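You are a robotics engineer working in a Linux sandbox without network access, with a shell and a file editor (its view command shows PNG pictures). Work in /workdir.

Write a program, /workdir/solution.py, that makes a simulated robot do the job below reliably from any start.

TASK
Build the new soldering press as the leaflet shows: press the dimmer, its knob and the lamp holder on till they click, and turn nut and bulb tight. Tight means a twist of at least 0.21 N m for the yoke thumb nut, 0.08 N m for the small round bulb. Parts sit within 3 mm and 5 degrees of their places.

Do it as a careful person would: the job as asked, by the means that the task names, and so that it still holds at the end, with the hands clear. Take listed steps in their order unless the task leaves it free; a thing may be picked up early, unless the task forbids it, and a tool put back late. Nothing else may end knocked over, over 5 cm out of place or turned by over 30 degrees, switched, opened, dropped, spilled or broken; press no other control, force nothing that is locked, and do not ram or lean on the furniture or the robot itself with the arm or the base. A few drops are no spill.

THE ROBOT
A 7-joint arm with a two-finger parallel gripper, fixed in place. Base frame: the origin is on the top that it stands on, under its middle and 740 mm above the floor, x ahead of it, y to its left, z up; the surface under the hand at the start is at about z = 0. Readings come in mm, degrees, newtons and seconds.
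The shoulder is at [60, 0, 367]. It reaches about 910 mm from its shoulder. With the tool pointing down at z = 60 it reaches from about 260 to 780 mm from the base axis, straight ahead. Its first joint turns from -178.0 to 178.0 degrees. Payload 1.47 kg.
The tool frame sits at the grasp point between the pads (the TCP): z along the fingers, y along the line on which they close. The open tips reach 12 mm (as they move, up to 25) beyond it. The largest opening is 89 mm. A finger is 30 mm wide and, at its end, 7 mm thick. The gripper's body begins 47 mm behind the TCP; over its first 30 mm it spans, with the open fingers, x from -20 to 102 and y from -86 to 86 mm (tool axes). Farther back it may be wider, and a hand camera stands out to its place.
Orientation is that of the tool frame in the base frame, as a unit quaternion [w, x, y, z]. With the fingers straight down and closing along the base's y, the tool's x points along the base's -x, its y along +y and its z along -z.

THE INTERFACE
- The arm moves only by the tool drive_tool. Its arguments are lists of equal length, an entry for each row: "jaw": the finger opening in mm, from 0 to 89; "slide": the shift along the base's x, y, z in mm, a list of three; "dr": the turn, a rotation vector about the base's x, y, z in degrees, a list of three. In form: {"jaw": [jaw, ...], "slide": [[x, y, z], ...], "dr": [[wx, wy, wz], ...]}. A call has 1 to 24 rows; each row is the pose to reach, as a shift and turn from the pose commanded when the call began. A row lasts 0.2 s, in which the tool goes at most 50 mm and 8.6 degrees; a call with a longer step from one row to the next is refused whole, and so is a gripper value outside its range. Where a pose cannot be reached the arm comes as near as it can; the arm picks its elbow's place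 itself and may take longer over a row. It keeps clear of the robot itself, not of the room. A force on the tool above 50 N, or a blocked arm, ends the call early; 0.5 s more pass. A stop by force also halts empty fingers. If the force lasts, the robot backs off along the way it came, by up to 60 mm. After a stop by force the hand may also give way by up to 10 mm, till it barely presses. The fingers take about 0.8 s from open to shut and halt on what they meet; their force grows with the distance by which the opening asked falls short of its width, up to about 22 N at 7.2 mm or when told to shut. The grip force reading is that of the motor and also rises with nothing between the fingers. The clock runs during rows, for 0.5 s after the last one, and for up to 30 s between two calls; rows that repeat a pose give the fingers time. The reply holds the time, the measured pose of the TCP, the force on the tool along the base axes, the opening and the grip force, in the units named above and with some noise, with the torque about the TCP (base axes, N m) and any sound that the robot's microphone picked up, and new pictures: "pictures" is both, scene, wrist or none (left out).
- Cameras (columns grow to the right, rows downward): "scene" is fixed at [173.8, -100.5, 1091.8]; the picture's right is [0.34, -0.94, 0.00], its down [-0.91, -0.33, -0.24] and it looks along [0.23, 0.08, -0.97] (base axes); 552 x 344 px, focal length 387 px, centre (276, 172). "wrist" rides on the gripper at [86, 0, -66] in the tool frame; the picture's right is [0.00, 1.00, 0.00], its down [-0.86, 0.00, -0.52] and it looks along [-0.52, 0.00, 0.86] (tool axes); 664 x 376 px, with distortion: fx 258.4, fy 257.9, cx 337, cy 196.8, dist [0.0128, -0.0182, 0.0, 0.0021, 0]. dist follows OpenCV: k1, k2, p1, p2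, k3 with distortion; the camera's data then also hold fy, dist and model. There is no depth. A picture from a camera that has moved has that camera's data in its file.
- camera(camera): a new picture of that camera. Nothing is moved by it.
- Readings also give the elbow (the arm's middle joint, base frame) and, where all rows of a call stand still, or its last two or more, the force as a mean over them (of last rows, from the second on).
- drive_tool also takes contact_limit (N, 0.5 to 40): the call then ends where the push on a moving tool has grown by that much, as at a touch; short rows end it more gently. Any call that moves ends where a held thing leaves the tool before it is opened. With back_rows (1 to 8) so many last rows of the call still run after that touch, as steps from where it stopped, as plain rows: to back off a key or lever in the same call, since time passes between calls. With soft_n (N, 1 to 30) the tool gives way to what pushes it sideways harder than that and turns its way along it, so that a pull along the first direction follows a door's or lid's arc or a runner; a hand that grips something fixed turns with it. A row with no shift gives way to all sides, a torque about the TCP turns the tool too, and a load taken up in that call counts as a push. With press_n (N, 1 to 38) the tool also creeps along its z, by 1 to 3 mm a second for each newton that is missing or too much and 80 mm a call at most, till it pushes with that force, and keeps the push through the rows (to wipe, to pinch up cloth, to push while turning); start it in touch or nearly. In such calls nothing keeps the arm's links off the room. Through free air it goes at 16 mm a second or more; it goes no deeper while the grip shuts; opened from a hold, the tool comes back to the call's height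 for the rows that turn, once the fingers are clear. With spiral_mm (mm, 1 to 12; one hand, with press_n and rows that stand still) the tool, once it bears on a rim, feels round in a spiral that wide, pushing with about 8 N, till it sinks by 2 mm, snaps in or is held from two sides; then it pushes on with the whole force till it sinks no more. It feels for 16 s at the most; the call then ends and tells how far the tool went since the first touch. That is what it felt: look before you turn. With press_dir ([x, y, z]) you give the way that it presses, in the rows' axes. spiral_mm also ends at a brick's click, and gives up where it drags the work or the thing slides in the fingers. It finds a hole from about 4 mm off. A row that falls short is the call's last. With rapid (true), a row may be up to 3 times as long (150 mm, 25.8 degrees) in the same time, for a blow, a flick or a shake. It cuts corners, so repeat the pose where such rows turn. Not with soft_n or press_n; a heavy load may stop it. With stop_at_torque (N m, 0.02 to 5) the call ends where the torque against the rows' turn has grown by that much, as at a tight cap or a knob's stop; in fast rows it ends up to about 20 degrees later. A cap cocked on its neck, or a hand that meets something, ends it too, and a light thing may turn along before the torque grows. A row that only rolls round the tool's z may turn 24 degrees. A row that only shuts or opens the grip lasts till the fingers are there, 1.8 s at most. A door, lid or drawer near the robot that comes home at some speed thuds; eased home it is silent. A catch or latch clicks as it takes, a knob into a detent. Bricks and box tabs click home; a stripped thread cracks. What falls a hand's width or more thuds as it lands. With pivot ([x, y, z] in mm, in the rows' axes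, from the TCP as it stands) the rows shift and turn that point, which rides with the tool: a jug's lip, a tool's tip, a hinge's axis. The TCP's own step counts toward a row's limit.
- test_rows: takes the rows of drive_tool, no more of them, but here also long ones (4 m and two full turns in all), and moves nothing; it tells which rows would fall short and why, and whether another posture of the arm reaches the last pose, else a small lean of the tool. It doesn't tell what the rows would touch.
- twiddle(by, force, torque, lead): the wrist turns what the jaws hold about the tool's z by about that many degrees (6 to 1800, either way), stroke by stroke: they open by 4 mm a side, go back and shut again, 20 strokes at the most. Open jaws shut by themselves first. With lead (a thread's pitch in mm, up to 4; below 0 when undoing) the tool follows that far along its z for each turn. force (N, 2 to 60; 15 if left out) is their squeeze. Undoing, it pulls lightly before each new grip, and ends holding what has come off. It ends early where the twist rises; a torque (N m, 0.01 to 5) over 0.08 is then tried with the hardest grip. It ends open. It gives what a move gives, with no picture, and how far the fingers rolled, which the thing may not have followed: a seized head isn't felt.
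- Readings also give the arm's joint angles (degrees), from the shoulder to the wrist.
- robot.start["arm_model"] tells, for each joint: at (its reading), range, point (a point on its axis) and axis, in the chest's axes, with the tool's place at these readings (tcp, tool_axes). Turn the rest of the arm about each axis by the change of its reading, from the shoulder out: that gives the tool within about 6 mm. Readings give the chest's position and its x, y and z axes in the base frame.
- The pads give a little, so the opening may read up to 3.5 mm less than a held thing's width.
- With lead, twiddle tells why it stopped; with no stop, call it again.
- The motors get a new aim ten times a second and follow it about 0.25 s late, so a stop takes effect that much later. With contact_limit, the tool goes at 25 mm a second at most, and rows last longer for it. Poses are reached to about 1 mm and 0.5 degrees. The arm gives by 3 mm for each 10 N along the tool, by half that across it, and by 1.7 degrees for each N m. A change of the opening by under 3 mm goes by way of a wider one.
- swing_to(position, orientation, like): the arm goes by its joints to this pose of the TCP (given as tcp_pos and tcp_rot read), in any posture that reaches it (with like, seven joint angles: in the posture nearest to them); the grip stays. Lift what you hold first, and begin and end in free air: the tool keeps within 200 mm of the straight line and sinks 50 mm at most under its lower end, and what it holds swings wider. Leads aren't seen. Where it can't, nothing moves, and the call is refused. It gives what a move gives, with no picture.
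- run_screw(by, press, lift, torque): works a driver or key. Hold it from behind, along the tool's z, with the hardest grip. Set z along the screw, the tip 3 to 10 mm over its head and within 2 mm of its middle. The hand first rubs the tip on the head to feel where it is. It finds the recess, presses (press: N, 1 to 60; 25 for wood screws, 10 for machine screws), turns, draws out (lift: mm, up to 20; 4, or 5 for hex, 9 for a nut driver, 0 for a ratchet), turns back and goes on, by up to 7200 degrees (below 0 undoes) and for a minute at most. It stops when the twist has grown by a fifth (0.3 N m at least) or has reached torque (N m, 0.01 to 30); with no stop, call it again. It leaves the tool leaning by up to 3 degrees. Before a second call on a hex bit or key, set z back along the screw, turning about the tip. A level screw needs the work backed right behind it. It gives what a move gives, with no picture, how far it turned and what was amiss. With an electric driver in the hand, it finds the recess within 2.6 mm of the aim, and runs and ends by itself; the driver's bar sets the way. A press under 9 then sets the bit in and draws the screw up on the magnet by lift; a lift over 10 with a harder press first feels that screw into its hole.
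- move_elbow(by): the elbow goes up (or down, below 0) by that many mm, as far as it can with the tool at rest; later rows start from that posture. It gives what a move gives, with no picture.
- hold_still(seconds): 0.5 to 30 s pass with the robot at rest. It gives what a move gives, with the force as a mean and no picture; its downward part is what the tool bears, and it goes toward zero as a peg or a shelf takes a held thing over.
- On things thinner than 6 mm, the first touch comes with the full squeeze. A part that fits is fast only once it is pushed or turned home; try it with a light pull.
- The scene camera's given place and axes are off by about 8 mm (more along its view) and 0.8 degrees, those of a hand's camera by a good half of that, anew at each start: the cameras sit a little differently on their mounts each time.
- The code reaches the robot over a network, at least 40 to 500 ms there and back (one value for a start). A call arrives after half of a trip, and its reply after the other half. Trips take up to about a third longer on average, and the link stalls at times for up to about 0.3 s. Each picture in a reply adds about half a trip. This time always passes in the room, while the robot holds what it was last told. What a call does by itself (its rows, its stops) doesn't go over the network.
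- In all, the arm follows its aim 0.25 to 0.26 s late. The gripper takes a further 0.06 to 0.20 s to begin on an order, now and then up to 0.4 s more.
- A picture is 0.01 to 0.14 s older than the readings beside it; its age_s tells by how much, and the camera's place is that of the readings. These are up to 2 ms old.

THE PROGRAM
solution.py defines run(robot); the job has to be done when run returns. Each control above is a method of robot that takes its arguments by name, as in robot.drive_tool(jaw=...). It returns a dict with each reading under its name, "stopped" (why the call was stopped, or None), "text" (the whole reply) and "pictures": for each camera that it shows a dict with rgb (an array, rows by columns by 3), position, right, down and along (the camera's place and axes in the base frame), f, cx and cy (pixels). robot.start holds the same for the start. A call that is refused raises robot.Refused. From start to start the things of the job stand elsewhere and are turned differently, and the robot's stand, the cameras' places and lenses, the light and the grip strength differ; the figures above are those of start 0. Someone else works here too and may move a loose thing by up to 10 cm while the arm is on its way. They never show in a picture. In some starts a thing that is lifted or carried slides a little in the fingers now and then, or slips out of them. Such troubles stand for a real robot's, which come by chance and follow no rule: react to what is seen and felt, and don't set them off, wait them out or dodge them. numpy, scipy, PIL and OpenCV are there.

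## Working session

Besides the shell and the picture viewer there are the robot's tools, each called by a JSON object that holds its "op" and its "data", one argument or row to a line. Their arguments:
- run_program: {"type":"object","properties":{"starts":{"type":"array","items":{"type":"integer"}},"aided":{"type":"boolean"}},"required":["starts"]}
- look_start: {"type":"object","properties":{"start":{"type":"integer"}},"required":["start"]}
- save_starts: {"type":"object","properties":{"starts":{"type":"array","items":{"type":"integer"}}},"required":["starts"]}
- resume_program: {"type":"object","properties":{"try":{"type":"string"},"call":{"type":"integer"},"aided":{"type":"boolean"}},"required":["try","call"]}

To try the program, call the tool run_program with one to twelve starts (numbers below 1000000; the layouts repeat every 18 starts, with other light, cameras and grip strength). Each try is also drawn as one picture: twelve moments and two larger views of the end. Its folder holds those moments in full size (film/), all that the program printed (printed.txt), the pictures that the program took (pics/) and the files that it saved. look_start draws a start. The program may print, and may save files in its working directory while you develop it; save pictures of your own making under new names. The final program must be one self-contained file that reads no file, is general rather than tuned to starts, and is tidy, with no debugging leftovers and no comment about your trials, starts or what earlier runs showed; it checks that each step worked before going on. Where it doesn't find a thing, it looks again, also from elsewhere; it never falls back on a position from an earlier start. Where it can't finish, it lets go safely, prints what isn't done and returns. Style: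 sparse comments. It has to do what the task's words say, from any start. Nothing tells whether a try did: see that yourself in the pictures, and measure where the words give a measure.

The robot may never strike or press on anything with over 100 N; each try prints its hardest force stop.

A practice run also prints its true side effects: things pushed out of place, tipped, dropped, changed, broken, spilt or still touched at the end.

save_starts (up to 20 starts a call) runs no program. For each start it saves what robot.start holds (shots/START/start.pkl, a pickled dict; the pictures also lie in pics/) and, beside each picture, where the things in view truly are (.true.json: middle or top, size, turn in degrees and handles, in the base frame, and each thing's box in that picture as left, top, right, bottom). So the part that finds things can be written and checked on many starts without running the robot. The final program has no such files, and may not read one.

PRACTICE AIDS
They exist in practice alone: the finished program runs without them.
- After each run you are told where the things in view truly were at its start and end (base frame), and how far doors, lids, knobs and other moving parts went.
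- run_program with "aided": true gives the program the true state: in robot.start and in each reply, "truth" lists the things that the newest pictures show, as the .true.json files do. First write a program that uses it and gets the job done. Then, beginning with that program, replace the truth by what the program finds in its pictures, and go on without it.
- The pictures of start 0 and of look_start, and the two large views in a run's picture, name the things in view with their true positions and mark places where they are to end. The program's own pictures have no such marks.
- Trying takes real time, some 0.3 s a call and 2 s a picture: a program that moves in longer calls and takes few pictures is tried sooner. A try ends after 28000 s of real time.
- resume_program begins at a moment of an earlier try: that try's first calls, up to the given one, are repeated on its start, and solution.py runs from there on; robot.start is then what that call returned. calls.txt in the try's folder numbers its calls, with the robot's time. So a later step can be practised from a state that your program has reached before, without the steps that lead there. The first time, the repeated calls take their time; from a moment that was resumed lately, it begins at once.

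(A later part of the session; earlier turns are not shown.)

```bash
cd /workdir && cat src/30_parts.py src/40_kinematics.py
```

```text
# ---------------------------------------------------------------- the kit

YELLOW, STEEL, ALLOY, BRASS = (210, 170, 90), (100, 98, 95), (190, 188, 180), (165, 132, 50)
BRICK, RED, ORANGE, BROWN = (159, 84, 59), (188, 58, 50), (225, 143, 40), (85, 58, 48)
CREAM, WHITE, GREEN, PINE = (225, 214, 193), (226, 219, 206), (85, 154, 97), (215, 165, 107)
PLATE = 20.4


class Thing:
    """Something on the bench. Its place is kept in the frame of what carries it."""

    def __init__(self, name, shape):
        self.name, self.shape = name, shape
        self.parent = self.local = None

    @property
    def pose(self):
        return self.local if self.parent is None else self.parent.pose @ self.local

    @pose.setter
    def pose(self, T):
        self.put(T, self.parent)

    def put(self, T, parent=None):
        self.parent, self.local = parent, T if parent is None else inv(parent.pose) @ T

    @property
    def middle(self):
        return apply(self.pose, self.shape.middle)

    @property
    def blocks(self):
        return [] if self.local is None else moved(self.pose, self.shape.blocks)


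class Part(Thing):
    """turns: how many ways round it looks the same, 0 if it is round. lies: the tilts it can come to rest in.

    grips: closing axis, width, middle and half size of the faces that the pads may touch.
    """

    def __init__(self, name, shape, turns, lies, grips):
        super().__init__(name, shape)
        self.turns, self.grips = turns, grips
        self.spins = np.array([turn(Z, a) for a in range(0, 360, 360 // (turns or 24))])
        self.rests = [self.resting(axis, angle) for axis, angle in [(X, 0)] + lies]
        self.score = 0.0

    def resting(self, axis, angle):
        T = turn(axis, angle)
        heights = list(apply(T, self.shape.creases[:, :3])[:, 2]) + [T[2, 2] * z - r for r, z, _ in self.shape.domes]
        return shift(*-apply(T, self.shape.middle)[:2], -min(heights)) @ T

    def levelled(self, T):
        """The pose without the slight tilt of a fit; a round part that lies has its x level."""
        z = T[:3, 2]
        if z[2] > 0.995 and self.shape.bounds[1, 2] < 100:
            return about(apply(T, self.shape.middle), swing_onto(z, Z)) @ T
        if not self.turns and abs(z[2]) < 0.995:
            x = unit(np.cross(Z, z))
            return frame(x, np.cross(z, x), z, T[:3, 3])
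        return T

    def yaws(self, rest, step):
        upright = abs(rest[2, 2]) > 0.999
        return [0] if upright and not self.turns else np.arange(0, 360 / (self.turns if upright else 1), step)


def base_shape():
    s = Shape(3).box((-110, 110), (-75, 75), (0, PLATE), foot=False).paint(YELLOW)
    for x in (-42, 42):
        s.lathe([(16.7, PLATE), (16.7, 23.5), (10.6, 23.5), (10.6, 56)], x, 12).bore(5.7, (20, 56), x, 12, [1])
    for x, y, a, b, top in ((0, -36, 20.5, 15.5, 27.5), (-80, -34, 15.5, 27.5, 26.3)):
        corners = np.array([(-1, -1), (1, -1), (1, 1), (-1, 1)])
        s.prism(corners * (a + 3, b + 3) + (x, y), (PLATE, top)).prism(corners[::-1] * (a, b) + (x, y), (PLATE, top))
        for k in (-1, 1):
            s.blocks += [block(sorted((x + k * a, x + k * (a + 3))), (y - b - 3, y + b + 3), (20, top)),
                         block((x - a, x + a), sorted((y + k * b, y + k * (b + 3))), (20, top))]
    s.lathe([(18.6, PLATE), (18.6, 31.6)], 82, -36).bore(8.4, (20, 31.6), 82, -36, [1])
    return s.box((-24.7, 24.7), (43.3, 70.7), (PLATE, 200)).lathe([(3.8, 200), (3.8, 230)], 0, 57)


def stand_shape():
    return Shape(3).box((-52, 52), (-130, 130), (0, 30)).lathe([(12, 30), (12, 130)], 0, 100)


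def rack_shape():
    return Shape(3).box((-27, 27), (-100, 100), (0, 28)).ring(12.3, 28, 0, -70).ring(8.3, 28).ring(13.3, 28, 0, 70)


def leaflet_shape():
    s, normal = Shape(6), unit((0, -268, 145))
    corners = np.array([(-210.5, 0, 0), (210.5, 0, 0), (210.5, 145, 268), (-210.5, 145, 268)])
    for a, b in zip(corners, np.roll(corners, -1, 0)):
        s.edge(a, b, normal, normal)
    s.blocks = (moved(turn(X, 61.6), [block((-210, 210), (2, 305), (-8, -0.5))])
                + moved(shift(0, 192, 0) @ turn(X, 105), [block((-210, 210), (0, 230), (0, 40))])
                + [block((-210, 210), (8, 192), (0, 3))])
    return s


def kit():
    anvil = Shape(2).box((-19.6, 19.6), (-14.6, 14.6), (0, 30)).paint(STEEL)
    nest = Shape(2).box((-20, -6.5), (-13, 13), (0, 12)).box((6.5, 20), (-13, 13), (0, 12))
    nest.blocks.append(block((-20, 20), (-13, 13), (0, 9.7)))
    carriage = Shape(3).tee(58, 14, 22, -70, 34).bore(12.3, (0, 34), 0, -48).paint(PINE)
    yoke = Shape(3).tee(56, 13, 16, 60, 12).bore(4.6, (0, 12), 0, 45).paint(ALLOY)
    for k in (-1, 1):
        anvil.lathe([(2.5, 30), (2.5, 36), (1.3, 38)], 14 * k)
        nest.bore(2.8, (0, 12), 14 * k).paint(BRICK)
        nest.edge((-6.5, 13 * k, 9.7), (6.5, 13 * k, 9.7), k * Y, Z)
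        nest.edge((-6.5, 13 * k, 0), (6.5, 13 * k, 0), k * Y, -Z)
        carriage.bore(6.3, (0, 34), 42 * k)
        yoke.bore(4.5, (0, 12), 42 * k)
    dimmer = Shape(2).box((-15, 15), (-27, 27), (0, 20)).paint(CREAM)
    dimmer.box((-10.7, 10.7), (14.5, 24.6), (20, 27.7)).paint(GREEN).lathe([(3, 20), (3, 32)], 0, -11)
    knob = Shape(2).lathe([(11, 0), (11, 16.6), (9.4, 18)]).bore(3.2, (0, 12), ends=[0]).paint(RED)
    holder = Shape(2).lathe([(7, 0), (7, 10.4)]).paint(BRASS)
    holder.lathe([(17.5, 10.4), (17.5, 42)]).bore(13.4, (20, 42), ends=[1]).paint(BROWN)
    bulb = Shape(2).lathe([(10, 0), (12.5, 6), (12.5, 19), (14.6, 21), (16.2, 26), (17.4, 32), (19.5, 38)], rims=[1])
    bulb.dome(22.3, 51.3, 38).paint(WHITE)
    rod = Shape(3).lathe([(6, 0), (6, 180), (4, 180), (4, 193), (2, 197)])
    spacer = Shape(2).lathe([(10.4, 0), (10.4, 26)]).bore(6.5, (0, 26)).paint(WHITE)
    spring = Shape(2).lathe([(9.5, 0), (9.5, 40)]).bore(7.3, (0, 40))
    nut = Shape(2).lathe([(8, 0), (8, 5), (14.8, 5), (14.8, 16)]).bore(4.4, (0, 16)).paint(BRASS)
    guard = Shape(2).lathe([(11.7, 0), (11.7, 21), (20, 21), (20, 32)]).bore(8.5, (0, 32)).paint(ORANGE)
    iron = Shape(3).lathe([(8, 0), (8, 94), (13, 94), (13, 155), (10.5, 194), (6.5, 194), (6.5, 204)])

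    def barrel(width, low, high):
        return [(X, width, (0, 0, (low + high) / 2), (0, 0, (high - low) / 2))]

    def brick(x, y, z):
        return [(X, x, (0, 0, z / 2), (0, y / 2, z / 2)), (Y, y, (0, 0, z / 2), (x / 2, 0, z / 2))]

    def tee(stem, bar, middle, reach, z):
        return [(X, stem, (0, middle, z / 2), (0, reach, z / 2))] + [
            (Y, bar, (x, 0, z / 2), (16, 0, z / 2)) for x in (-40, 40)]

    side, over = (X, 90), (X, 180)
    parts = [Part('anvil', anvil, 2, [side, (Y, 90), (X, 152)], brick(40, 30, 30)),
             Part('nest', nest, 2, [side, (Y, 90), over], brick(40, 26, 12)),
             Part('dimmer', dimmer, 1, [(Y, 90), (Y, -90), side, (X, -90), (Y, 146), (Y, -146)], brick(30, 54, 20)),
             Part('knob', knob, 0, [side, over], barrel(22, 0, 16.6)),
             Part('holder', holder, 0, [side, over, (X, 45)], barrel(36, 11, 42)),
             Part('bulb', bulb, 0, [(X, 78)], barrel(44.6, 51.3, 51.3)),
             Part('carriage', carriage, 1, [(X, -90)], tee(44, 28, -42, 27, 34)),
             Part('yoke', yoke, 1, [side], tee(32, 26, 37, 23, 12)),
             Part('nut', nut, 0, [side], barrel(29.8, 5, 16)),
             Part('guard', guard, 0, [(X, 69), side, over], barrel(40, 21, 32)),
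             Part('iron', iron, 0, [side], barrel(26, 100, 160))]
    for k in ('left', 'right'):
        parts += [Part(k + ' rod', rod, 0, [side], barrel(12, 90, 180)),
                  Part(k + ' spacer', spacer, 0, [side], barrel(20.8, 0, 26)),
                  Part(k + ' spring', spring, 0, [side], barrel(19, 0, 40))]
    return {part.name: part for part in parts}


STAND_PLACES = {'left rod': (-28, 25, 4), 'right rod': (28, 25, 4), 'left spring': (-28, -40, 30),
                'right spring': (28, -40, 30), 'left spacer': (-28, -100, 30), 'right spacer': (28, -100, 30),
                'iron': (0, 100, 36)}
RACK_PLACES = {'guard': (0, -70, 8), 'holder': (0, 0, 17.6), 'bulb': (0, 70, 8)}


class Step:
    """The part's seat on what carries it, and how deep it goes in. A thread has a pitch and a torque."""

    def __init__(self, part, parent, seat, depth, click=False, slides=False, thread=None):
        self.part, self.parent, self.seat, self.depth = part, parent, shift(seat), depth
        self.click, self.slides, self.thread = click, slides, thread


STEPS = [Step('anvil', 'base', (0, -36, PLATE), 7),
         Step('nest', 'anvil', (0, 0, 30), 8),
         Step('dimmer', 'base', (-80, -34, PLATE), 6, click=True),
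         Step('knob', 'dimmer', (0, -11, 20), 12, click=True),
         Step('holder', 'base', (82, -36, 21.2), 10.4, click=True),
         Step('bulb', 'holder', (0, 0, 21), 21, thread=(3.6, 0.12)),
         Step('left rod', 'base', (-42, 12, PLATE), 36),
         Step('right rod', 'base', (42, 12, PLATE), 36),
         Step('left spacer', 'left rod', (0, 0, 35.6), 161.4, slides=True),
         Step('right spacer', 'right rod', (0, 0, 35.6), 161.4, slides=True),
         Step('left spring', 'left rod', (0, 0, 61.6), 135.4, slides=True),
         Step('right spring', 'right rod', (0, 0, 61.6), 135.4, slides=True),
         Step('carriage', 'base', (0, 12, 122), 95.4),
         Step('yoke', 'base', (0, 12, 200), 30),
         Step('nut', 'base', (0, 57, 212), 18, thread=(1.25, 0.3)),
         Step('guard', 'carriage', (0, -48, 13), 21),
         Step('iron', 'guard', (0, 0, -62), 94)]
# ---------------------------------------------------------------- the arm's shape

SHOULDER = np.array([60.0, 0, 367])
LINKS = {2: (52.5, 0, 293), 3: (-77.5, 0, 342.5), 5: (-76, 0, 246.8)}
JOINT_LOW = np.array([-170, -110, -170, 32, -170, -88, -168.0])
JOINT_HIGH = np.array([170, 112, 170, 176, 170, 170, 168.0])
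ROBOT = [block((-140, 140), (-132, 220), (66, 102)), post(115, (0, 70)), post(70, (100, 430), 60, 0),
         post(45, (100, 1400), -102, 170)]
CAMERA = frame(Y, unit([-0.856, 0, -0.517]), unit([-0.517, 0, 0.856]), (86, 0, -66))


def chain(q):
    """Joint frames, joint places and tool poses for rows of joint angles."""
    q = np.radians(np.atleast_2d(q))
    n = len(q)
    R, p = np.tile(np.eye(3), (n, 1, 1)), np.tile(SHOULDER, (n, 1))
    frames, places = [], []
    for i in range(7):
        a, b = (2, 0) if i % 2 else (0, 1)
        c, s = np.cos(q[:, i, None]), np.sin(q[:, i, None])
        R, old = R.copy(), R
        R[:, :, a] = c * old[:, :, a] + s * old[:, :, b]
        R[:, :, b] = c * old[:, :, b] - s * old[:, :, a]
        frames.append(R)
        places.append(p)
        if i in LINKS:
            p = p + R @ np.array(LINKS[i], float)
    tool = np.tile(np.eye(4), (n, 1, 1))
    tool[:, :3, :3], tool[:, :3, 3] = R * [-1, -1, 1], p
    return frames, places, tool


def first_guess(T):
    z = T[:, :3, 2]
    w = T[:, :3, 3] - 246.8 * z - SHOULDER
    out = unit(w * [1, 1, 0])
    side = np.cross(Z, out)
    x6 = unit(np.cross(side, z))
    w = w + 76 * x6
    a, b = 297.7, 351.2
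    d = np.clip(np.linalg.norm(w, axis=1), 100, 640)
    bend = np.arccos((d * d - a * a - b * b) / (2 * a * b))
    lean = np.arctan2((w * out).sum(1), w[:, 2]) - np.arctan2(b * np.sin(bend), a + b * np.cos(bend))
    q = np.zeros((len(T), 7))
    q[:, 0] = np.degrees(np.arctan2(out[:, 1], out[:, 0]))
    q[:, 1] = np.degrees(lean) - 10.2
    q[:, 3] = np.degrees(bend) + 22.9
    q[:, 5] = np.degrees(np.arctan2((z * out).sum(1), z[:, 2])) % 360 - q[:, 1] - q[:, 3]
    x7 = -T[:, :3, 0]
    q[:, 6] = np.degrees(np.arctan2((x7 * np.cross(z, x6)).sum(1), (x7 * x6).sum(1)))
    return q


def solve(T, seed=None, rounds=16):
    """Joint angles with the elbow up for each pose, and how much room is left to the joints' limits."""
    T = np.asarray(T).reshape(-1, 4, 4)
    q = first_guess(T) if seed is None else np.broadcast_to(seed, (len(T), 7)).copy()
    for k in range(rounds + 1):
        frames, places, tool = chain(q)
        e = np.hstack([(T[:, :3, 3] - tool[:, :3, 3]) / 300,
                       0.5 * np.cross(tool[:, :3, :3], T[:, :3, :3], axis=1).sum(2)])
        if k == rounds:
            break
        axes = np.stack([R[:, :, 1 if i % 2 else 2] for i, R in enumerate(frames)], 1)
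        arms = tool[:, None, :3, 3] - np.stack(places, 1)
        J = np.concatenate([np.cross(axes, arms) / 300, axes], 2)
        pull = -np.radians(q) * [0, 0, 0.4, 0, 0.12, 0, 0] * (k < rounds - 4)
        rest = e - np.einsum('nij,ni->nj', J, pull)
        step = pull + (J @ np.linalg.solve(J.transpose(0, 2, 1) @ J + 4e-4 * np.eye(6), rest[..., None]))[..., 0]
        q = q + np.degrees(step) / np.maximum(1, np.abs(step).max(1, keepdims=True) / 0.4)
    room = np.minimum(q - JOINT_LOW, JOINT_HIGH - q).min(1)
    facing = (tool[:, :3, :3] * T[:, :3, :3]).sum((1, 2)) > 2.9
    return q, np.where((np.abs(e).max(1) < 0.004) & facing, room, -99.0)


def tip_reach(opening):
    return np.interp(opening, [0, 10, 20, 35, 50, 70, 89], [24.8, 25.3, 25.3, 24.7, 22.9, 18.8, 12.4])


def balls(xs, ys, zs, r):
    return [(x, y, z, r) for x in xs for y in ys for z in zs]


def hand_balls(opening):
    """Spheres that fill the fingers and the hand, in tool axes."""
    y, z = opening / 2, tip_reach(opening)
    finger = (balls((-12, -6, 0, 6, 12), [y + 3.5], (z - 3.2, z - 9, z - 15), 3.7)
              + balls((-15, 15), (y + 1, y + 6), [z - 0.5], 0.5)
              + balls((-10, 0, 10), [y + 6.5], (z - 22, z - 30, z - 38), 7)
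              + balls((-7, 7), [y + 13], [z - 50], 11)
              + balls((-4, 4), [y + 21], [z - 67], 13)
              + balls([0], [np.interp(opening, [0, 89], [43, 74])], [np.interp(opening, [0, 89], [-58, -80])], 14))
    finger = np.array(finger)
    body = (balls((-10, 10), (-36, -18, 0, 18, 36), [-61], 15)
            + balls([0], (-24, 0, 24), [-84], 28) + balls([0], (-18, 18), [-115], 34)
            + balls([0], [0], (-150, -180), 46) + balls([0], (-42, 42), [-172], 14)
            + balls([-44], (-8, 8), (-95, -112, -130), 15)
            + [(90, 0, -78, 23), (66, 0, -104, 11), (48, 0, -118, 12)])
    return np.vstack([finger, finger * [1, -1, 1, 1], body])


def arm_balls(q):
    """Spheres along the forearm and the wrist, for rows of joint angles."""
    frames, places, _ = chain(q)
    spots = [(3, (0, 0, 0), 62), (3, (-60, 0, 50), 56), (3, (-77, 0, 110), 52), (3, (-77, 0, 160), 52),
             (4, (0, 0, -130), 58), (4, (0, 0, -70), 66), (4, (0, 45, 0), 46), (4, (0, -45, 0), 46),
             (5, (0, 0, 0), 50), (5, (-76, 0, 0), 50), (5, (-76, 0, 45), 46), (5, (-38, 0, 20), 48)]
    return np.stack([np.column_stack([places[j] + frames[j] @ np.array(p, float), np.full(len(places[j]), r)])
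                     for j, p, r in spots], 1)


def placed(T, spheres):
    """The spheres as seen from outside, for each of the poses."""
    T = np.asarray(T).reshape(-1, 4, 4)
    centres = spheres[:, :3] @ T[:, :3, :3].transpose(0, 2, 1) + T[:, None, :3, 3]
    return np.concatenate([centres, np.broadcast_to(spheres[:, 3:], centres.shape[:2] + (1,))], 2)


def clearance(spheres, blocks):
    """Least distance of each set of spheres from the blocks: (pose, half sizes, round or not)."""
    best = np.full(len(spheres), 60.0)
    if not len(spheres):
        return best
    flat = spheres.reshape(-1, 4).astype(np.float32)
    owner = np.repeat(np.arange(len(spheres)), spheres.shape[1])
    low, high = (flat[:, :3] - flat[:, 3:] - 25).T.copy(), (flat[:, :3] + flat[:, 3:] + 25).T.copy()
    for T, half, is_round in blocks:
        span = np.abs(T[:3, :3]) @ half
        a, b = T[:3, 3] - span, T[:3, 3] + span
        near = np.flatnonzero((low[2] < b[2]) & (low[0] < b[0]) & (high[0] > a[0])
                              & (low[1] < b[1]) & (high[1] > a[1]))
        if not len(near):
            continue
        d = np.abs((flat[near, :3] - T[:3, 3]) @ T[:3, :3])
        d = np.column_stack([np.hypot(d[:, 0], d[:, 1]), d[:, 2]]) - half[1:] if is_round else d - half
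        dist = np.linalg.norm(np.maximum(d, 0), axis=1) + np.minimum(d.max(1), 0) - flat[near, 3]
        np.minimum.at(best, owner[near], dist)
    return best


def camera_pose(target, direction, distance, roll=0.0):
    """Tool pose whose camera sees the target in the middle; at roll 0 the picture's top is away from the robot."""
    along = unit(direction)
    out = unit((np.asarray(target) - SHOULDER) * [1, 1, 0])
    right = unit(np.cross(along, apply(turn(Z, roll), out)))
    return frame(right, np.cross(along, right), along, target - distance * along) @ inv(CAMERA)
```

```bash
cd /workdir && cat src/45_fitting.py src/47_search.py src/50_arm.py
```

```text
# ---------------------------------------------------------------- fitting shapes to pictures

def finger_blocks(opening):
    y, z = opening / 2, tip_reach(opening)
    one = [((-16.5, 16.5), (y - 0.6, y + 8), (z - 18, z + 1.2)), ((-17, 17), (y - 0.6, y + 15), (z - 45, z - 15)),
           ((-20, 20), (y - 1, y + 26), (z - 60, z - 38)), ((-20, 20), (y - 6, y + 44), (z - 100, z - 54))]
    return [block(x, sorted(side * np.array(ys)), zs) for x, ys, zs in one for side in (-1, 1)]


def likeness(rgb, colour):
    """How well pixels match a colour, from 0 to 1, whatever the shade or the glare."""
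    def hue(c):
        r, g, b = np.moveaxis(np.log(c + 25), -1, 0)
        return (r - g) / 0.085, (b - g) / 0.13, (r + g) / 0.6

    seen = hue(np.asarray(rgb, np.float32))
    misses = [sum((a - b) ** 2 for a, b in zip(seen, hue(np.hypot(colour, glare, dtype=np.float32))))
              for glare in (0, 45, 75)]
    return np.exp(-0.5 * np.min(misses, 0))


class Lens:
    """Corrections to a camera's given place and to its colours."""

    def __init__(self):
        self.mount, self.gain = np.eye(4), np.ones(3, np.float32)


class View:
    def __init__(self, picture, lens, tool=None, opening=89.0):
        self.rgb = picture['rgb']
        self.given = frame(picture['right'], picture['down'], picture['along'], picture['position'])
        self.lens = lens
        self.focus = np.array([picture['f'], picture.get('fy', picture['f'])])
        self.centre = np.array([picture['cx'], picture['cy']]) - 0.5
        self.dist = picture.get('dist', np.zeros(5))
        self.size = np.array(self.rgb.shape[1::-1])
        self.tool = tool
        self.fingers = [] if tool is None else moved(tool, finger_blocks(opening))
        self.tone = cv2.GaussianBlur(np.sqrt(self.rgb.astype(np.float32) + 6) * 16, (0, 0), 0.6)

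    @property
    def camera(self):
        return self.given @ self.lens.mount

    @property
    def eye(self):
        return self.camera[:3, 3]

    def project(self, points):
        p = apply(inv(self.camera), points)
        depth = np.maximum(p[..., 2], 1)
        x, y = np.clip(p[..., 0] / depth, -2, 2), np.clip(p[..., 1] / depth, -2, 2)
        k1, k2, p1, p2, k3 = self.dist
        r2 = x * x + y * y
        s = np.minimum(r2, 2.6)
        g = 1 + s * (k1 + s * (k2 + s * k3))
        bent = np.stack([x * g + 2 * p1 * x * y + p2 * (r2 + 2 * x * x),
                         y * g + 2 * p2 * x * y + p1 * (r2 + 2 * y * y)], -1)
        return self.centre + self.focus * bent

    def inside(self, pixels, margin=3):
        return ((pixels > margin) & (pixels < self.size - 1 - margin)).all(-1)

    def sample(self, image, pixels):
        return cv2.remap(image, pixels.astype(np.float32), None, cv2.INTER_LINEAR, borderMode=cv2.BORDER_REPLICATE)

    def on_plane(self, pixels, height):
        flat = (np.asarray(pixels, float) - self.centre) / self.focus
        rays = np.concatenate([flat, np.ones(flat.shape[:-1] + (1,))], -1) @ self.camera[:3, :3].T
        return self.eye + rays * (height - self.eye[2]) / np.minimum(rays[..., 2:], -1e-3)

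    def open_sight(self, screens):
        """1 where neither the fingers nor the screens are in the picture."""
        mask = np.ones(self.rgb.shape[:2], np.float32)
        for T, half, _ in self.fingers + list(screens):
            corners = apply(T, CORNERS * half)
            ahead = apply(inv(self.camera), corners)[:, 2] > 5
            if ahead.sum() > 2:
                cv2.fillConvexPoly(mask, cv2.convexHull(self.project(corners[ahead]).astype(np.int32)), 0)
        return mask

    def visible(self, shape, T, screens=()):
        points, across, shown = shape.contour(apply(inv(T), self.eye))
        points, across = apply(T, points), across @ T[:3, :3].T
        shown &= self.inside(self.project(points))
        own = moved(T, shape.blocks, -0.25)
        shown[shown] = ~hidden(points[shown], self.eye, own + self.fingers + list(screens))
        return points[shown], across[shown], shown

    def colours(self, shape, T, screens=()):
        """The colours seen on the shape's upward faces, and those it is painted with."""
        points, normals = apply(T, shape.spots[:, :3]), shape.spots[:, 3:6] @ T[:3, :3].T
        shown = (normals[:, 2] > 0.5) & ((normals * unit(self.eye - points)).sum(1) > 0.35)
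        shown &= self.inside(self.project(points))
        shown[shown] = ~hidden((points + normals)[shown], self.eye,
                               moved(T, shape.blocks) + self.fingers + list(screens))
        columns, rows = np.round(self.project(points[shown])).astype(int).T
        return self.rgb[rows, columns] * self.lens.gain, shape.spots[shown, 6:]

    def edges_near(self, points, across, reach):
        """Offsets (px) and strengths of the edges found across each point, and how the offset moves with it."""
        pixels = self.project(points)
        slope = np.stack([self.project(points + 0.1 * e) - pixels for e in np.eye(3)], 2) * 10
        along = unit(np.einsum('nij,nj->ni', slope, np.cross(across, unit(self.eye - points))))
        normal = along[:, ::-1] * (1, -1)
        offsets = np.arange(-reach - 1.5, reach + 1.6, 0.5)
        track = pixels[:, None] + offsets[:, None] * normal[:, None]
        left, middle, right = (self.sample(self.tone, track + s * along[:, None]) for s in (-1.2, 0, 1.2))
        mean = (left + middle + right) / 3
        step = np.linalg.norm(mean[:, 2:] - mean[:, :-2], axis=2)
        sideways = np.linalg.norm(left - right, axis=2)[:, 1:-1] / 2.4
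        a, b, c = step[:, :-2], step[:, 1:-1], step[:, 2:]
        peak = (b >= a) & (b > c)
        where = offsets[2:-2] + 0.25 * (a - c) / np.minimum(a - 2 * b + c, -1e-6) * peak
        clean = np.maximum(b - 2 * sideways[:, 1:-1], 0)
        strength = peak * clean ** 2 / (clean ** 2 + 25) * (0.5 + 0.5 * b / (step.max(1, keepdims=True) + 1e-6))
        return where, strength, np.einsum('ni,nij->nj', normal, slope)


def pulls(where, strength, offset, width):
    """Each point's distance to its likeliest edge, and the trust in it."""
    miss = where - offset[:, None]
    weight = strength * np.exp(-0.5 * (miss / width) ** 2)
    total = weight.sum(1)
    return (weight * miss).sum(1) / (total + 1e-9), weight.max(1) * np.minimum(total / (total + 0.02), 1)


class Fit:
    def __init__(self, pose, support, count, spread):
        self.pose, self.support, self.count, self.spread = pose, support, count, spread


def fit(shape, start, views, slack, screens=(), axes=np.eye(4), pivot=None, widths=(4, 2, 1, 0.6)):
    """The pose near the start at which the shape's edges lie on the pictures' edges.

    slack holds the expected errors of the start: three shifts and three turns along the given axes.
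    """
    pivot = apply(start, shape.creases[:, :3].mean(0)) if pivot is None else pivot
    basis = np.kron(np.eye(2), axes[:3, :3]) * np.multiply(slack, [1, 1, 1] + [np.pi / 180] * 3)
    x, T = np.zeros(6), start
    for width in widths:
        rows, found = [], []
        for view in views:
            points, across, _ = view.visible(shape, T, screens)
            if len(points) > 3:
                where, strength, slope = view.edges_near(points, across, np.ceil(2.2 * width))
                rows.append(np.hstack([slope, np.cross(points - pivot - basis[:3] @ x, slope)]) @ basis)
                found.append((where, strength))
        if not rows:
            return Fit(start, 0.0, 0, np.array(slack, float))
        J, dx = np.vstack(rows), np.zeros(6)
        where, strength = (np.vstack(column) for column in zip(*found))
        for _ in range(6):
            miss, trust = pulls(where, strength, J @ dx, width)
            W = J.T * trust / (0.6 + 0.35 * width) ** 2
            H = W @ J + np.eye(6)
            dx = dx + np.linalg.solve(H, W @ miss - x - dx)
        x = x + dx
        twist = basis @ x
        T = shift(twist[:3]) @ about(pivot, turn(np.degrees(twist[3:]))) @ start
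    trust = pulls(where, strength, J @ dx, 0.8)[1]
    return Fit(T, trust.mean(), len(trust), np.sqrt(np.diag(np.linalg.inv(H))) * slack)


def colour_match(shape, T, views, screens=()):
    seen, painted = (np.vstack(column) for column in zip(*(view.colours(shape, T, screens) for view in views)))
    shares = [(likeness(seen[mine], colour).mean(), np.sqrt(mine.sum())) for colour in np.unique(painted, axis=0)
              for mine in [(painted == colour).all(1)]]
    return np.average([a for a, _ in shares], weights=[b for _, b in shares]) if shares else 0.5


def calibrate(things, views, lens, widths):
    """Fits the camera's mount together with the places of things that stand on the bench."""
    poses = [T for _, T in things]
    slack = np.array([5, 5, 10, 0.015, 0.015, 0.015] + [30, 30, 0.5, 0.2] * len(things))
    x = np.zeros(len(slack))
    for width in widths:
        rows, found = [], []
        for view in views:
            for k, ((shape, _), T) in enumerate(zip(things, poses)):
                others = sum((moved(P, s.blocks) for (s, _), P in zip(things, poses) if P is not T), [])
                points, across, _ = view.visible(shape, T, others)
                if len(points) > 3:
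                    where, strength, slope = view.edges_near(points, across, np.ceil(2.2 * width))
                    R = view.camera[:3, :3]
                    J = np.zeros((len(points), len(slack)))
                    J[:, :6] = -np.hstack([slope @ R, np.cross(points - view.eye, slope) @ R])
                    J[:, 6 + 4 * k:10 + 4 * k] = np.column_stack([slope, np.cross(points - T[:3, 3], slope)[:, 2]])
                    rows.append(J * slack)
                    found.append((where, strength))
        J, dx = np.vstack(rows), np.zeros(len(slack))
        where, strength = (np.vstack(column) for column in zip(*found))
        for _ in range(6):
            miss, trust = pulls(where, strength, J @ dx, width)
            W = J.T * trust / (0.6 + 0.35 * width) ** 2
            dx = dx + np.linalg.solve(W @ J + np.eye(len(slack)), W @ miss - x - dx)
        x, step = x + dx, dx * slack
        lens.mount = lens.mount @ shift(step[:3]) @ turn(np.degrees(step[3:6]))
        poses = [shift(s[:3]) @ T @ turn(Z, np.degrees(s[3])) for s, T in zip(step[6:].reshape(-1, 4), poses)]
    return poses, pulls(where, strength, J @ dx, 0.8)[1].mean()


# ---------------------------------------------------------------- searching the bench

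def thinned(rows, count):
    return rows[np.linspace(0, len(rows) - 1, min(len(rows), count)).astype(int)]


class Chart:
    """The edges and colours that several views show, laid flat at any height over a stretch of the bench."""
    MARGIN = 70

    def __init__(self, views, T, half, cell=2.0, screens=(), rise=4.0):
        self.views, self.T, self.step = views, T, np.array([cell, cell, rise])
        xs, ys = (np.arange(-h, h + 0.1, cell) for h in half)
        self.grid = np.stack(np.broadcast_arrays(xs, ys[:, None], 0.0), -1)
        self.images = [np.dstack([cv2.GaussianBlur(view.tone, (0, 0), 0.4 * cell * view.focus[0] / view.eye[2]),
                                  view.open_sight(screens)]) for view in views]
        self.maps = {}

    def lay(self, level):
        points = apply(self.T, self.grid + level * self.step * Z).astype(np.float32)
        sums, total = np.zeros(points.shape[:2] + (5,), np.float32), 1e-4
        for view, image in zip(self.views, self.images):
            flat = cv2.remap(image, view.project(points).astype(np.float32), None, cv2.INTER_LINEAR)
            sight = view.eye.astype(np.float32) - points
            weight = cv2.erode(flat[..., 3], None) * (sight[..., 2] ** 2 / (sight * sight).sum(2)) ** 2
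            gx, gy = (cv2.Sobel(flat[..., :3], -1, i, 1 - i, scale=1 / 8) for i in (1, 0))
            a, b = (gx * gx - gy * gy).sum(2), 2 * (gx * gy).sum(2)
            size = np.hypot(a, b) + 40
            rgb = np.maximum((flat[..., :3] / 16) ** 2 - 6, 0) * view.lens.gain
            sums += np.dstack([a / size, b / size, rgb]) * weight[..., None]
            total = total + weight
        self.maps[level, 'rgb'] = sums[..., 2:] / total[..., None]
        for k in (0, 1):
            self.maps[level, k] = np.pad(sums[..., k] / (total + 0.15), self.MARGIN)

    def map(self, level, key):
        """Edges by twice their bearing (key 0 and 1), or the likeness to a colour."""
        if (level, 'rgb') not in self.maps:
            self.lay(level)
        if (level, key) not in self.maps:
            self.maps[level, key] = np.pad(likeness(self.maps[level, 'rgb'], key), self.MARGIN)
        return self.maps[level, key]

    def search(self, shape, rest, yaws, count=4, apart=12.0):
        """The poses in which the shape, seen from above, fits best."""
        h, w = self.grid.shape[:2]
        best, which = np.full((h, w), -1, np.float32), np.zeros((h, w))
        eye = apply(inv(rest), 1e5 * Z)
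        points, across, shown = shape.contour(eye)
        shown[shown] = ~hidden(points[shown], eye, moved(np.eye(4), shape.blocks, -0.25))
        edges = thinned(np.hstack([points, across])[shown], 120)
        spots = shape.spots[shape.spots[:, 3:6] @ rest[2, :3] > 0.5]
        spots = thinned(spots[~hidden(spots[:, :3] + spots[:, 3:6], eye, shape.blocks)], 24)
        for yaw in yaws:
            T = turn(Z, yaw) @ rest
            normals = edges[:, 3:] @ T[:3, :3].T
            twice = 2 * np.arctan2(normals[:, 1], normals[:, 0])
            keys = [0] * len(edges) + [1] * len(edges) + [tuple(colour) for colour in spots[:, 6:]]
            shares = np.concatenate([np.cos(twice) / len(edges), np.sin(twice) / len(edges),
                                     np.full(len(spots), 0.5 / max(len(spots), 1))])
            cells = np.round(apply(T, np.vstack([edges[:, :3], edges[:, :3], spots[:, :3]])) / self.step).astype(int)
            score = np.zeros((h, w), np.float32)
            for (i, j, level), key, share in zip(cells + (self.MARGIN, self.MARGIN, 0), keys, shares):
                cv2.scaleAdd(self.map(level, key)[j:j + h, i:i + w], share, score, score)
            which[score > best] = yaw
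            np.maximum(best, score, best)
        found = []
        for _ in range(count):
            j, i = np.unravel_index(best.argmax(), best.shape)
            found.append((best[j, i], self.T @ shift(self.grid[j, i]) @ turn(Z, which[j, i]) @ rest))
            cv2.circle(best, (int(i), int(j)), int(apart / self.step[0]), -1, -1)
        return found
# ---------------------------------------------------------------- moving

class Trouble(Exception):
    pass


def tool_pose(reading):
    w, x, y, z = reading['tcp_rot']
    T = shift(reading['tcp_pos'])
    T[:3, :3] = Rotation.from_quat([x, y, z, w]).as_matrix()
    return T


def room_for(T, q, blocks, hand):
    return np.minimum(clearance(placed(T, hand), blocks), clearance(arm_balls(q), blocks))


def spaced(path, step, angle=8.0):
    """Rows along a dense path, none longer than the given step."""
    rows, last = [], path[0]
    for T, after in zip(path[1:], path[2:] + [None]):
        if after is None or np.any(np.array(gap(last, after)) > (step, angle)):
            rows += line(last, T, step, angle)
            last = T
    return rows


class Arm:
    def __init__(self, robot):
        self.robot = robot
        self.reading = robot.start
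        self.jaw = 89.0
        self.resume()

    @property
    def tool(self):
        return tool_pose(self.reading)

    @property
    def joints(self):
        return np.array(self.reading['joint angles'])

    @property
    def opening(self):
        return self.reading['opening']

    @property
    def force(self):
        return np.array(self.reading.get('mean force') or self.reading['ft_force'])

    def resume(self):
        """Takes the measured pose for the commanded one; later readings refine that."""
        self.aim, self.readings = shift(-self.give()) @ self.tool, 1

    def give(self):
        """How far the present force pushes the tool from its commanded place."""
        force, z = self.force, self.tool[:3, 2]
        return 0.15 * (force + z * (force @ z)) * (np.linalg.norm(force) > 3)

    def call(self, name, **arguments):
        try:
            self.reading = getattr(self.robot, name)(**arguments)
        except self.robot.Refused as refusal:
            raise Trouble(f'{name} was refused: {refusal}')
        return self.reading

    def rows(self, poses, jaw=None, **options):
        """Runs through the poses; tells whether the last one was reached without a stop."""
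        self.jaw = self.jaw if jaw is None else float(np.clip(jaw, 0, 89))
        poses = list(poses)
        while poses:
            some, poses = poses[:24], poses[24:]
            self.call('drive_tool', jaw=[self.jaw] * len(some),
                      slide=[(T[:3, 3] - self.aim[:3, 3]).tolist() for T in some],
                      dr=[rotvec(T @ inv(self.aim)).tolist() for T in some], **options)
            stop = self.reading['stopped']
            if stop and 'line' in stop:
                path = sum((line(a, b, 0.1, 0.2) for a, b in zip([self.aim] + some, some)), [self.aim])
                self.aim = min(path, key=lambda T: sum(gap(T, self.tool)))
            elif stop and 'measured' in stop:
                self.aim = self.tool
            elif stop or 'press_n' in options or 'soft_n' in options:
                self.resume()
            else:
                self.aim = some[-1]
            if stop:
                return False
        if not options and np.linalg.norm(self.force) < 2.5 and gap(self.aim, self.tool)[0] < 8:
            self.readings = min(self.readings + 1, 4)
            self.aim = blend(self.aim, self.tool, 1 / self.readings)
        return True

    def straight(self, goal, step=30.0, **options):
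        return self.rows(line(self.aim, goal, step, 8), **options)

    def raise_by(self, height, **options):
        return self.straight(shift(height * Z) @ self.aim, **options)

    def set_jaw(self, jaw):
        self.rows([self.aim], jaw)

    def swing(self, T, q):
        x, y, z, w = Rotation.from_matrix(T[:3, :3]).as_quat()
        self.call('swing_to', position=T[:3, 3].tolist(), orientation=[w, x, y, z], like=q.tolist())
        self.resume()
        return not self.reading['stopped']

    def route(self, goal, q_goal, blocks, hand):
        """Up, across by the joints and down again, as low as is clear of the blocks."""
        start, q_start = self.aim, self.joints
        ends = np.minimum(room_for([start, goal], [q_start, q_goal], blocks, hand), 14) - 2.5
        lowest = min(start[2, 3], goal[2, 3])

        def legs(T, q, height):
            rise = max(0, height - T[2, 3])
            inward = unit((SHOULDER - T[:3, 3]) * [1, 1, 0])
            ways = [(-T[:3, 2], 0), (2 * Z + inward, 0), (2 * Z - inward, 0), (Z, 20), (Z + inward, 0), (Z, 40)]
            for way, lean in [(Z, 0)] + ways * int(rise > 0):
                end = shift(unit(way) * rise / max(unit(way)[2], 0.5)) @ about(T[:3, 3], turn(np.cross(Z, inward), lean))
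                leg = [T] + line(T, end @ T, 12)
                q_leg, room = solve(leg, q)
                if room.min() > min(room[0], 0) - 1.5:
                    yield leg, q_leg, room_for(leg, q_leg, blocks, hand)

        def wanted(path):
            run = np.cumsum([0] + [np.dot(gap(a, b), (1, 2)) for a, b in zip(path, path[1:])])
            return [np.minimum(end + 0.08 * np.maximum(way - 80, 0), 18) for end, way in zip(ends, (run, run[-1] - run))]

        for height in lowest + np.array([0, 40, 80, 120, 160, 200, 250, 300, 360, 430]):
            ups = [leg for leg in legs(start, q_start, height) if leg[2].min() > min(ends[0], 4)]
            downs = [leg for leg in legs(goal, q_goal, height) if leg[2].min() > min(ends[1], 4)]
            for (up, q_up, room_up), (down, q_down, room_down) in product(ups[:2], downs[:2]):
                n = int(np.abs(q_down[-1] - q_up[-1]).max() / 1.5 + gap(up[-1], down[-1])[0] / 25) + 2
                q_mid = np.linspace(q_up[-1], q_down[-1], n)
                across = [up[-1]] + list(chain(q_mid[1:-1])[2]) + [down[-1]]
                room = np.concatenate([room_up, room_for(across, q_mid, blocks, hand), room_down[::-1]])
                if np.all(room >= np.minimum(*wanted(up + across + down[::-1]))):
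                    return up, across, q_mid, down[::-1]
        raise Trouble('no clear way')

    def travel(self, goal, q_goal, blocks, hand):
        for _ in range(3):
            up, across, q_mid, down = self.route(goal, q_goal, blocks, hand)
            if np.abs(q_mid[-1] - q_mid[0]).max() < 22:
                done = self.rows(spaced(up, 35) + spaced(across, 40) + spaced(down, 35))
            else:
                done = gap(up[0], up[-1])[0] < 1 or self.rows(spaced(up, 35))
                for k in swings(across):
                    done = done and self.swing(across[k], q_mid[k])
                done = done and self.rows(spaced([self.aim] + down, 35))
            if not done:
                raise Trouble(f'stopped on the way: {self.reading["stopped"]}')
            distance, angle = gap(self.tool, goal)
            if distance < 5 and angle < 2:
                return
            self.resume()
        raise Trouble('the arm falls short')


def swings(path):
    """Where to halt along a path by the joints, so that each piece is nearly straight and does not sag."""
    p = np.array(path)[:, :3, 3]
    bulge = np.linalg.norm(p - np.linspace(p[0], p[-1], len(p)), axis=1).max()
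    if len(p) < 5 or (bulge < 120 and p[:, 2].min() > min(p[0, 2], p[-1, 2]) - 30):
        return [len(p) - 1]
    half = len(p) // 2
    return swings(path[:half + 1]) + [half + k for k in swings(path[half:])]
```

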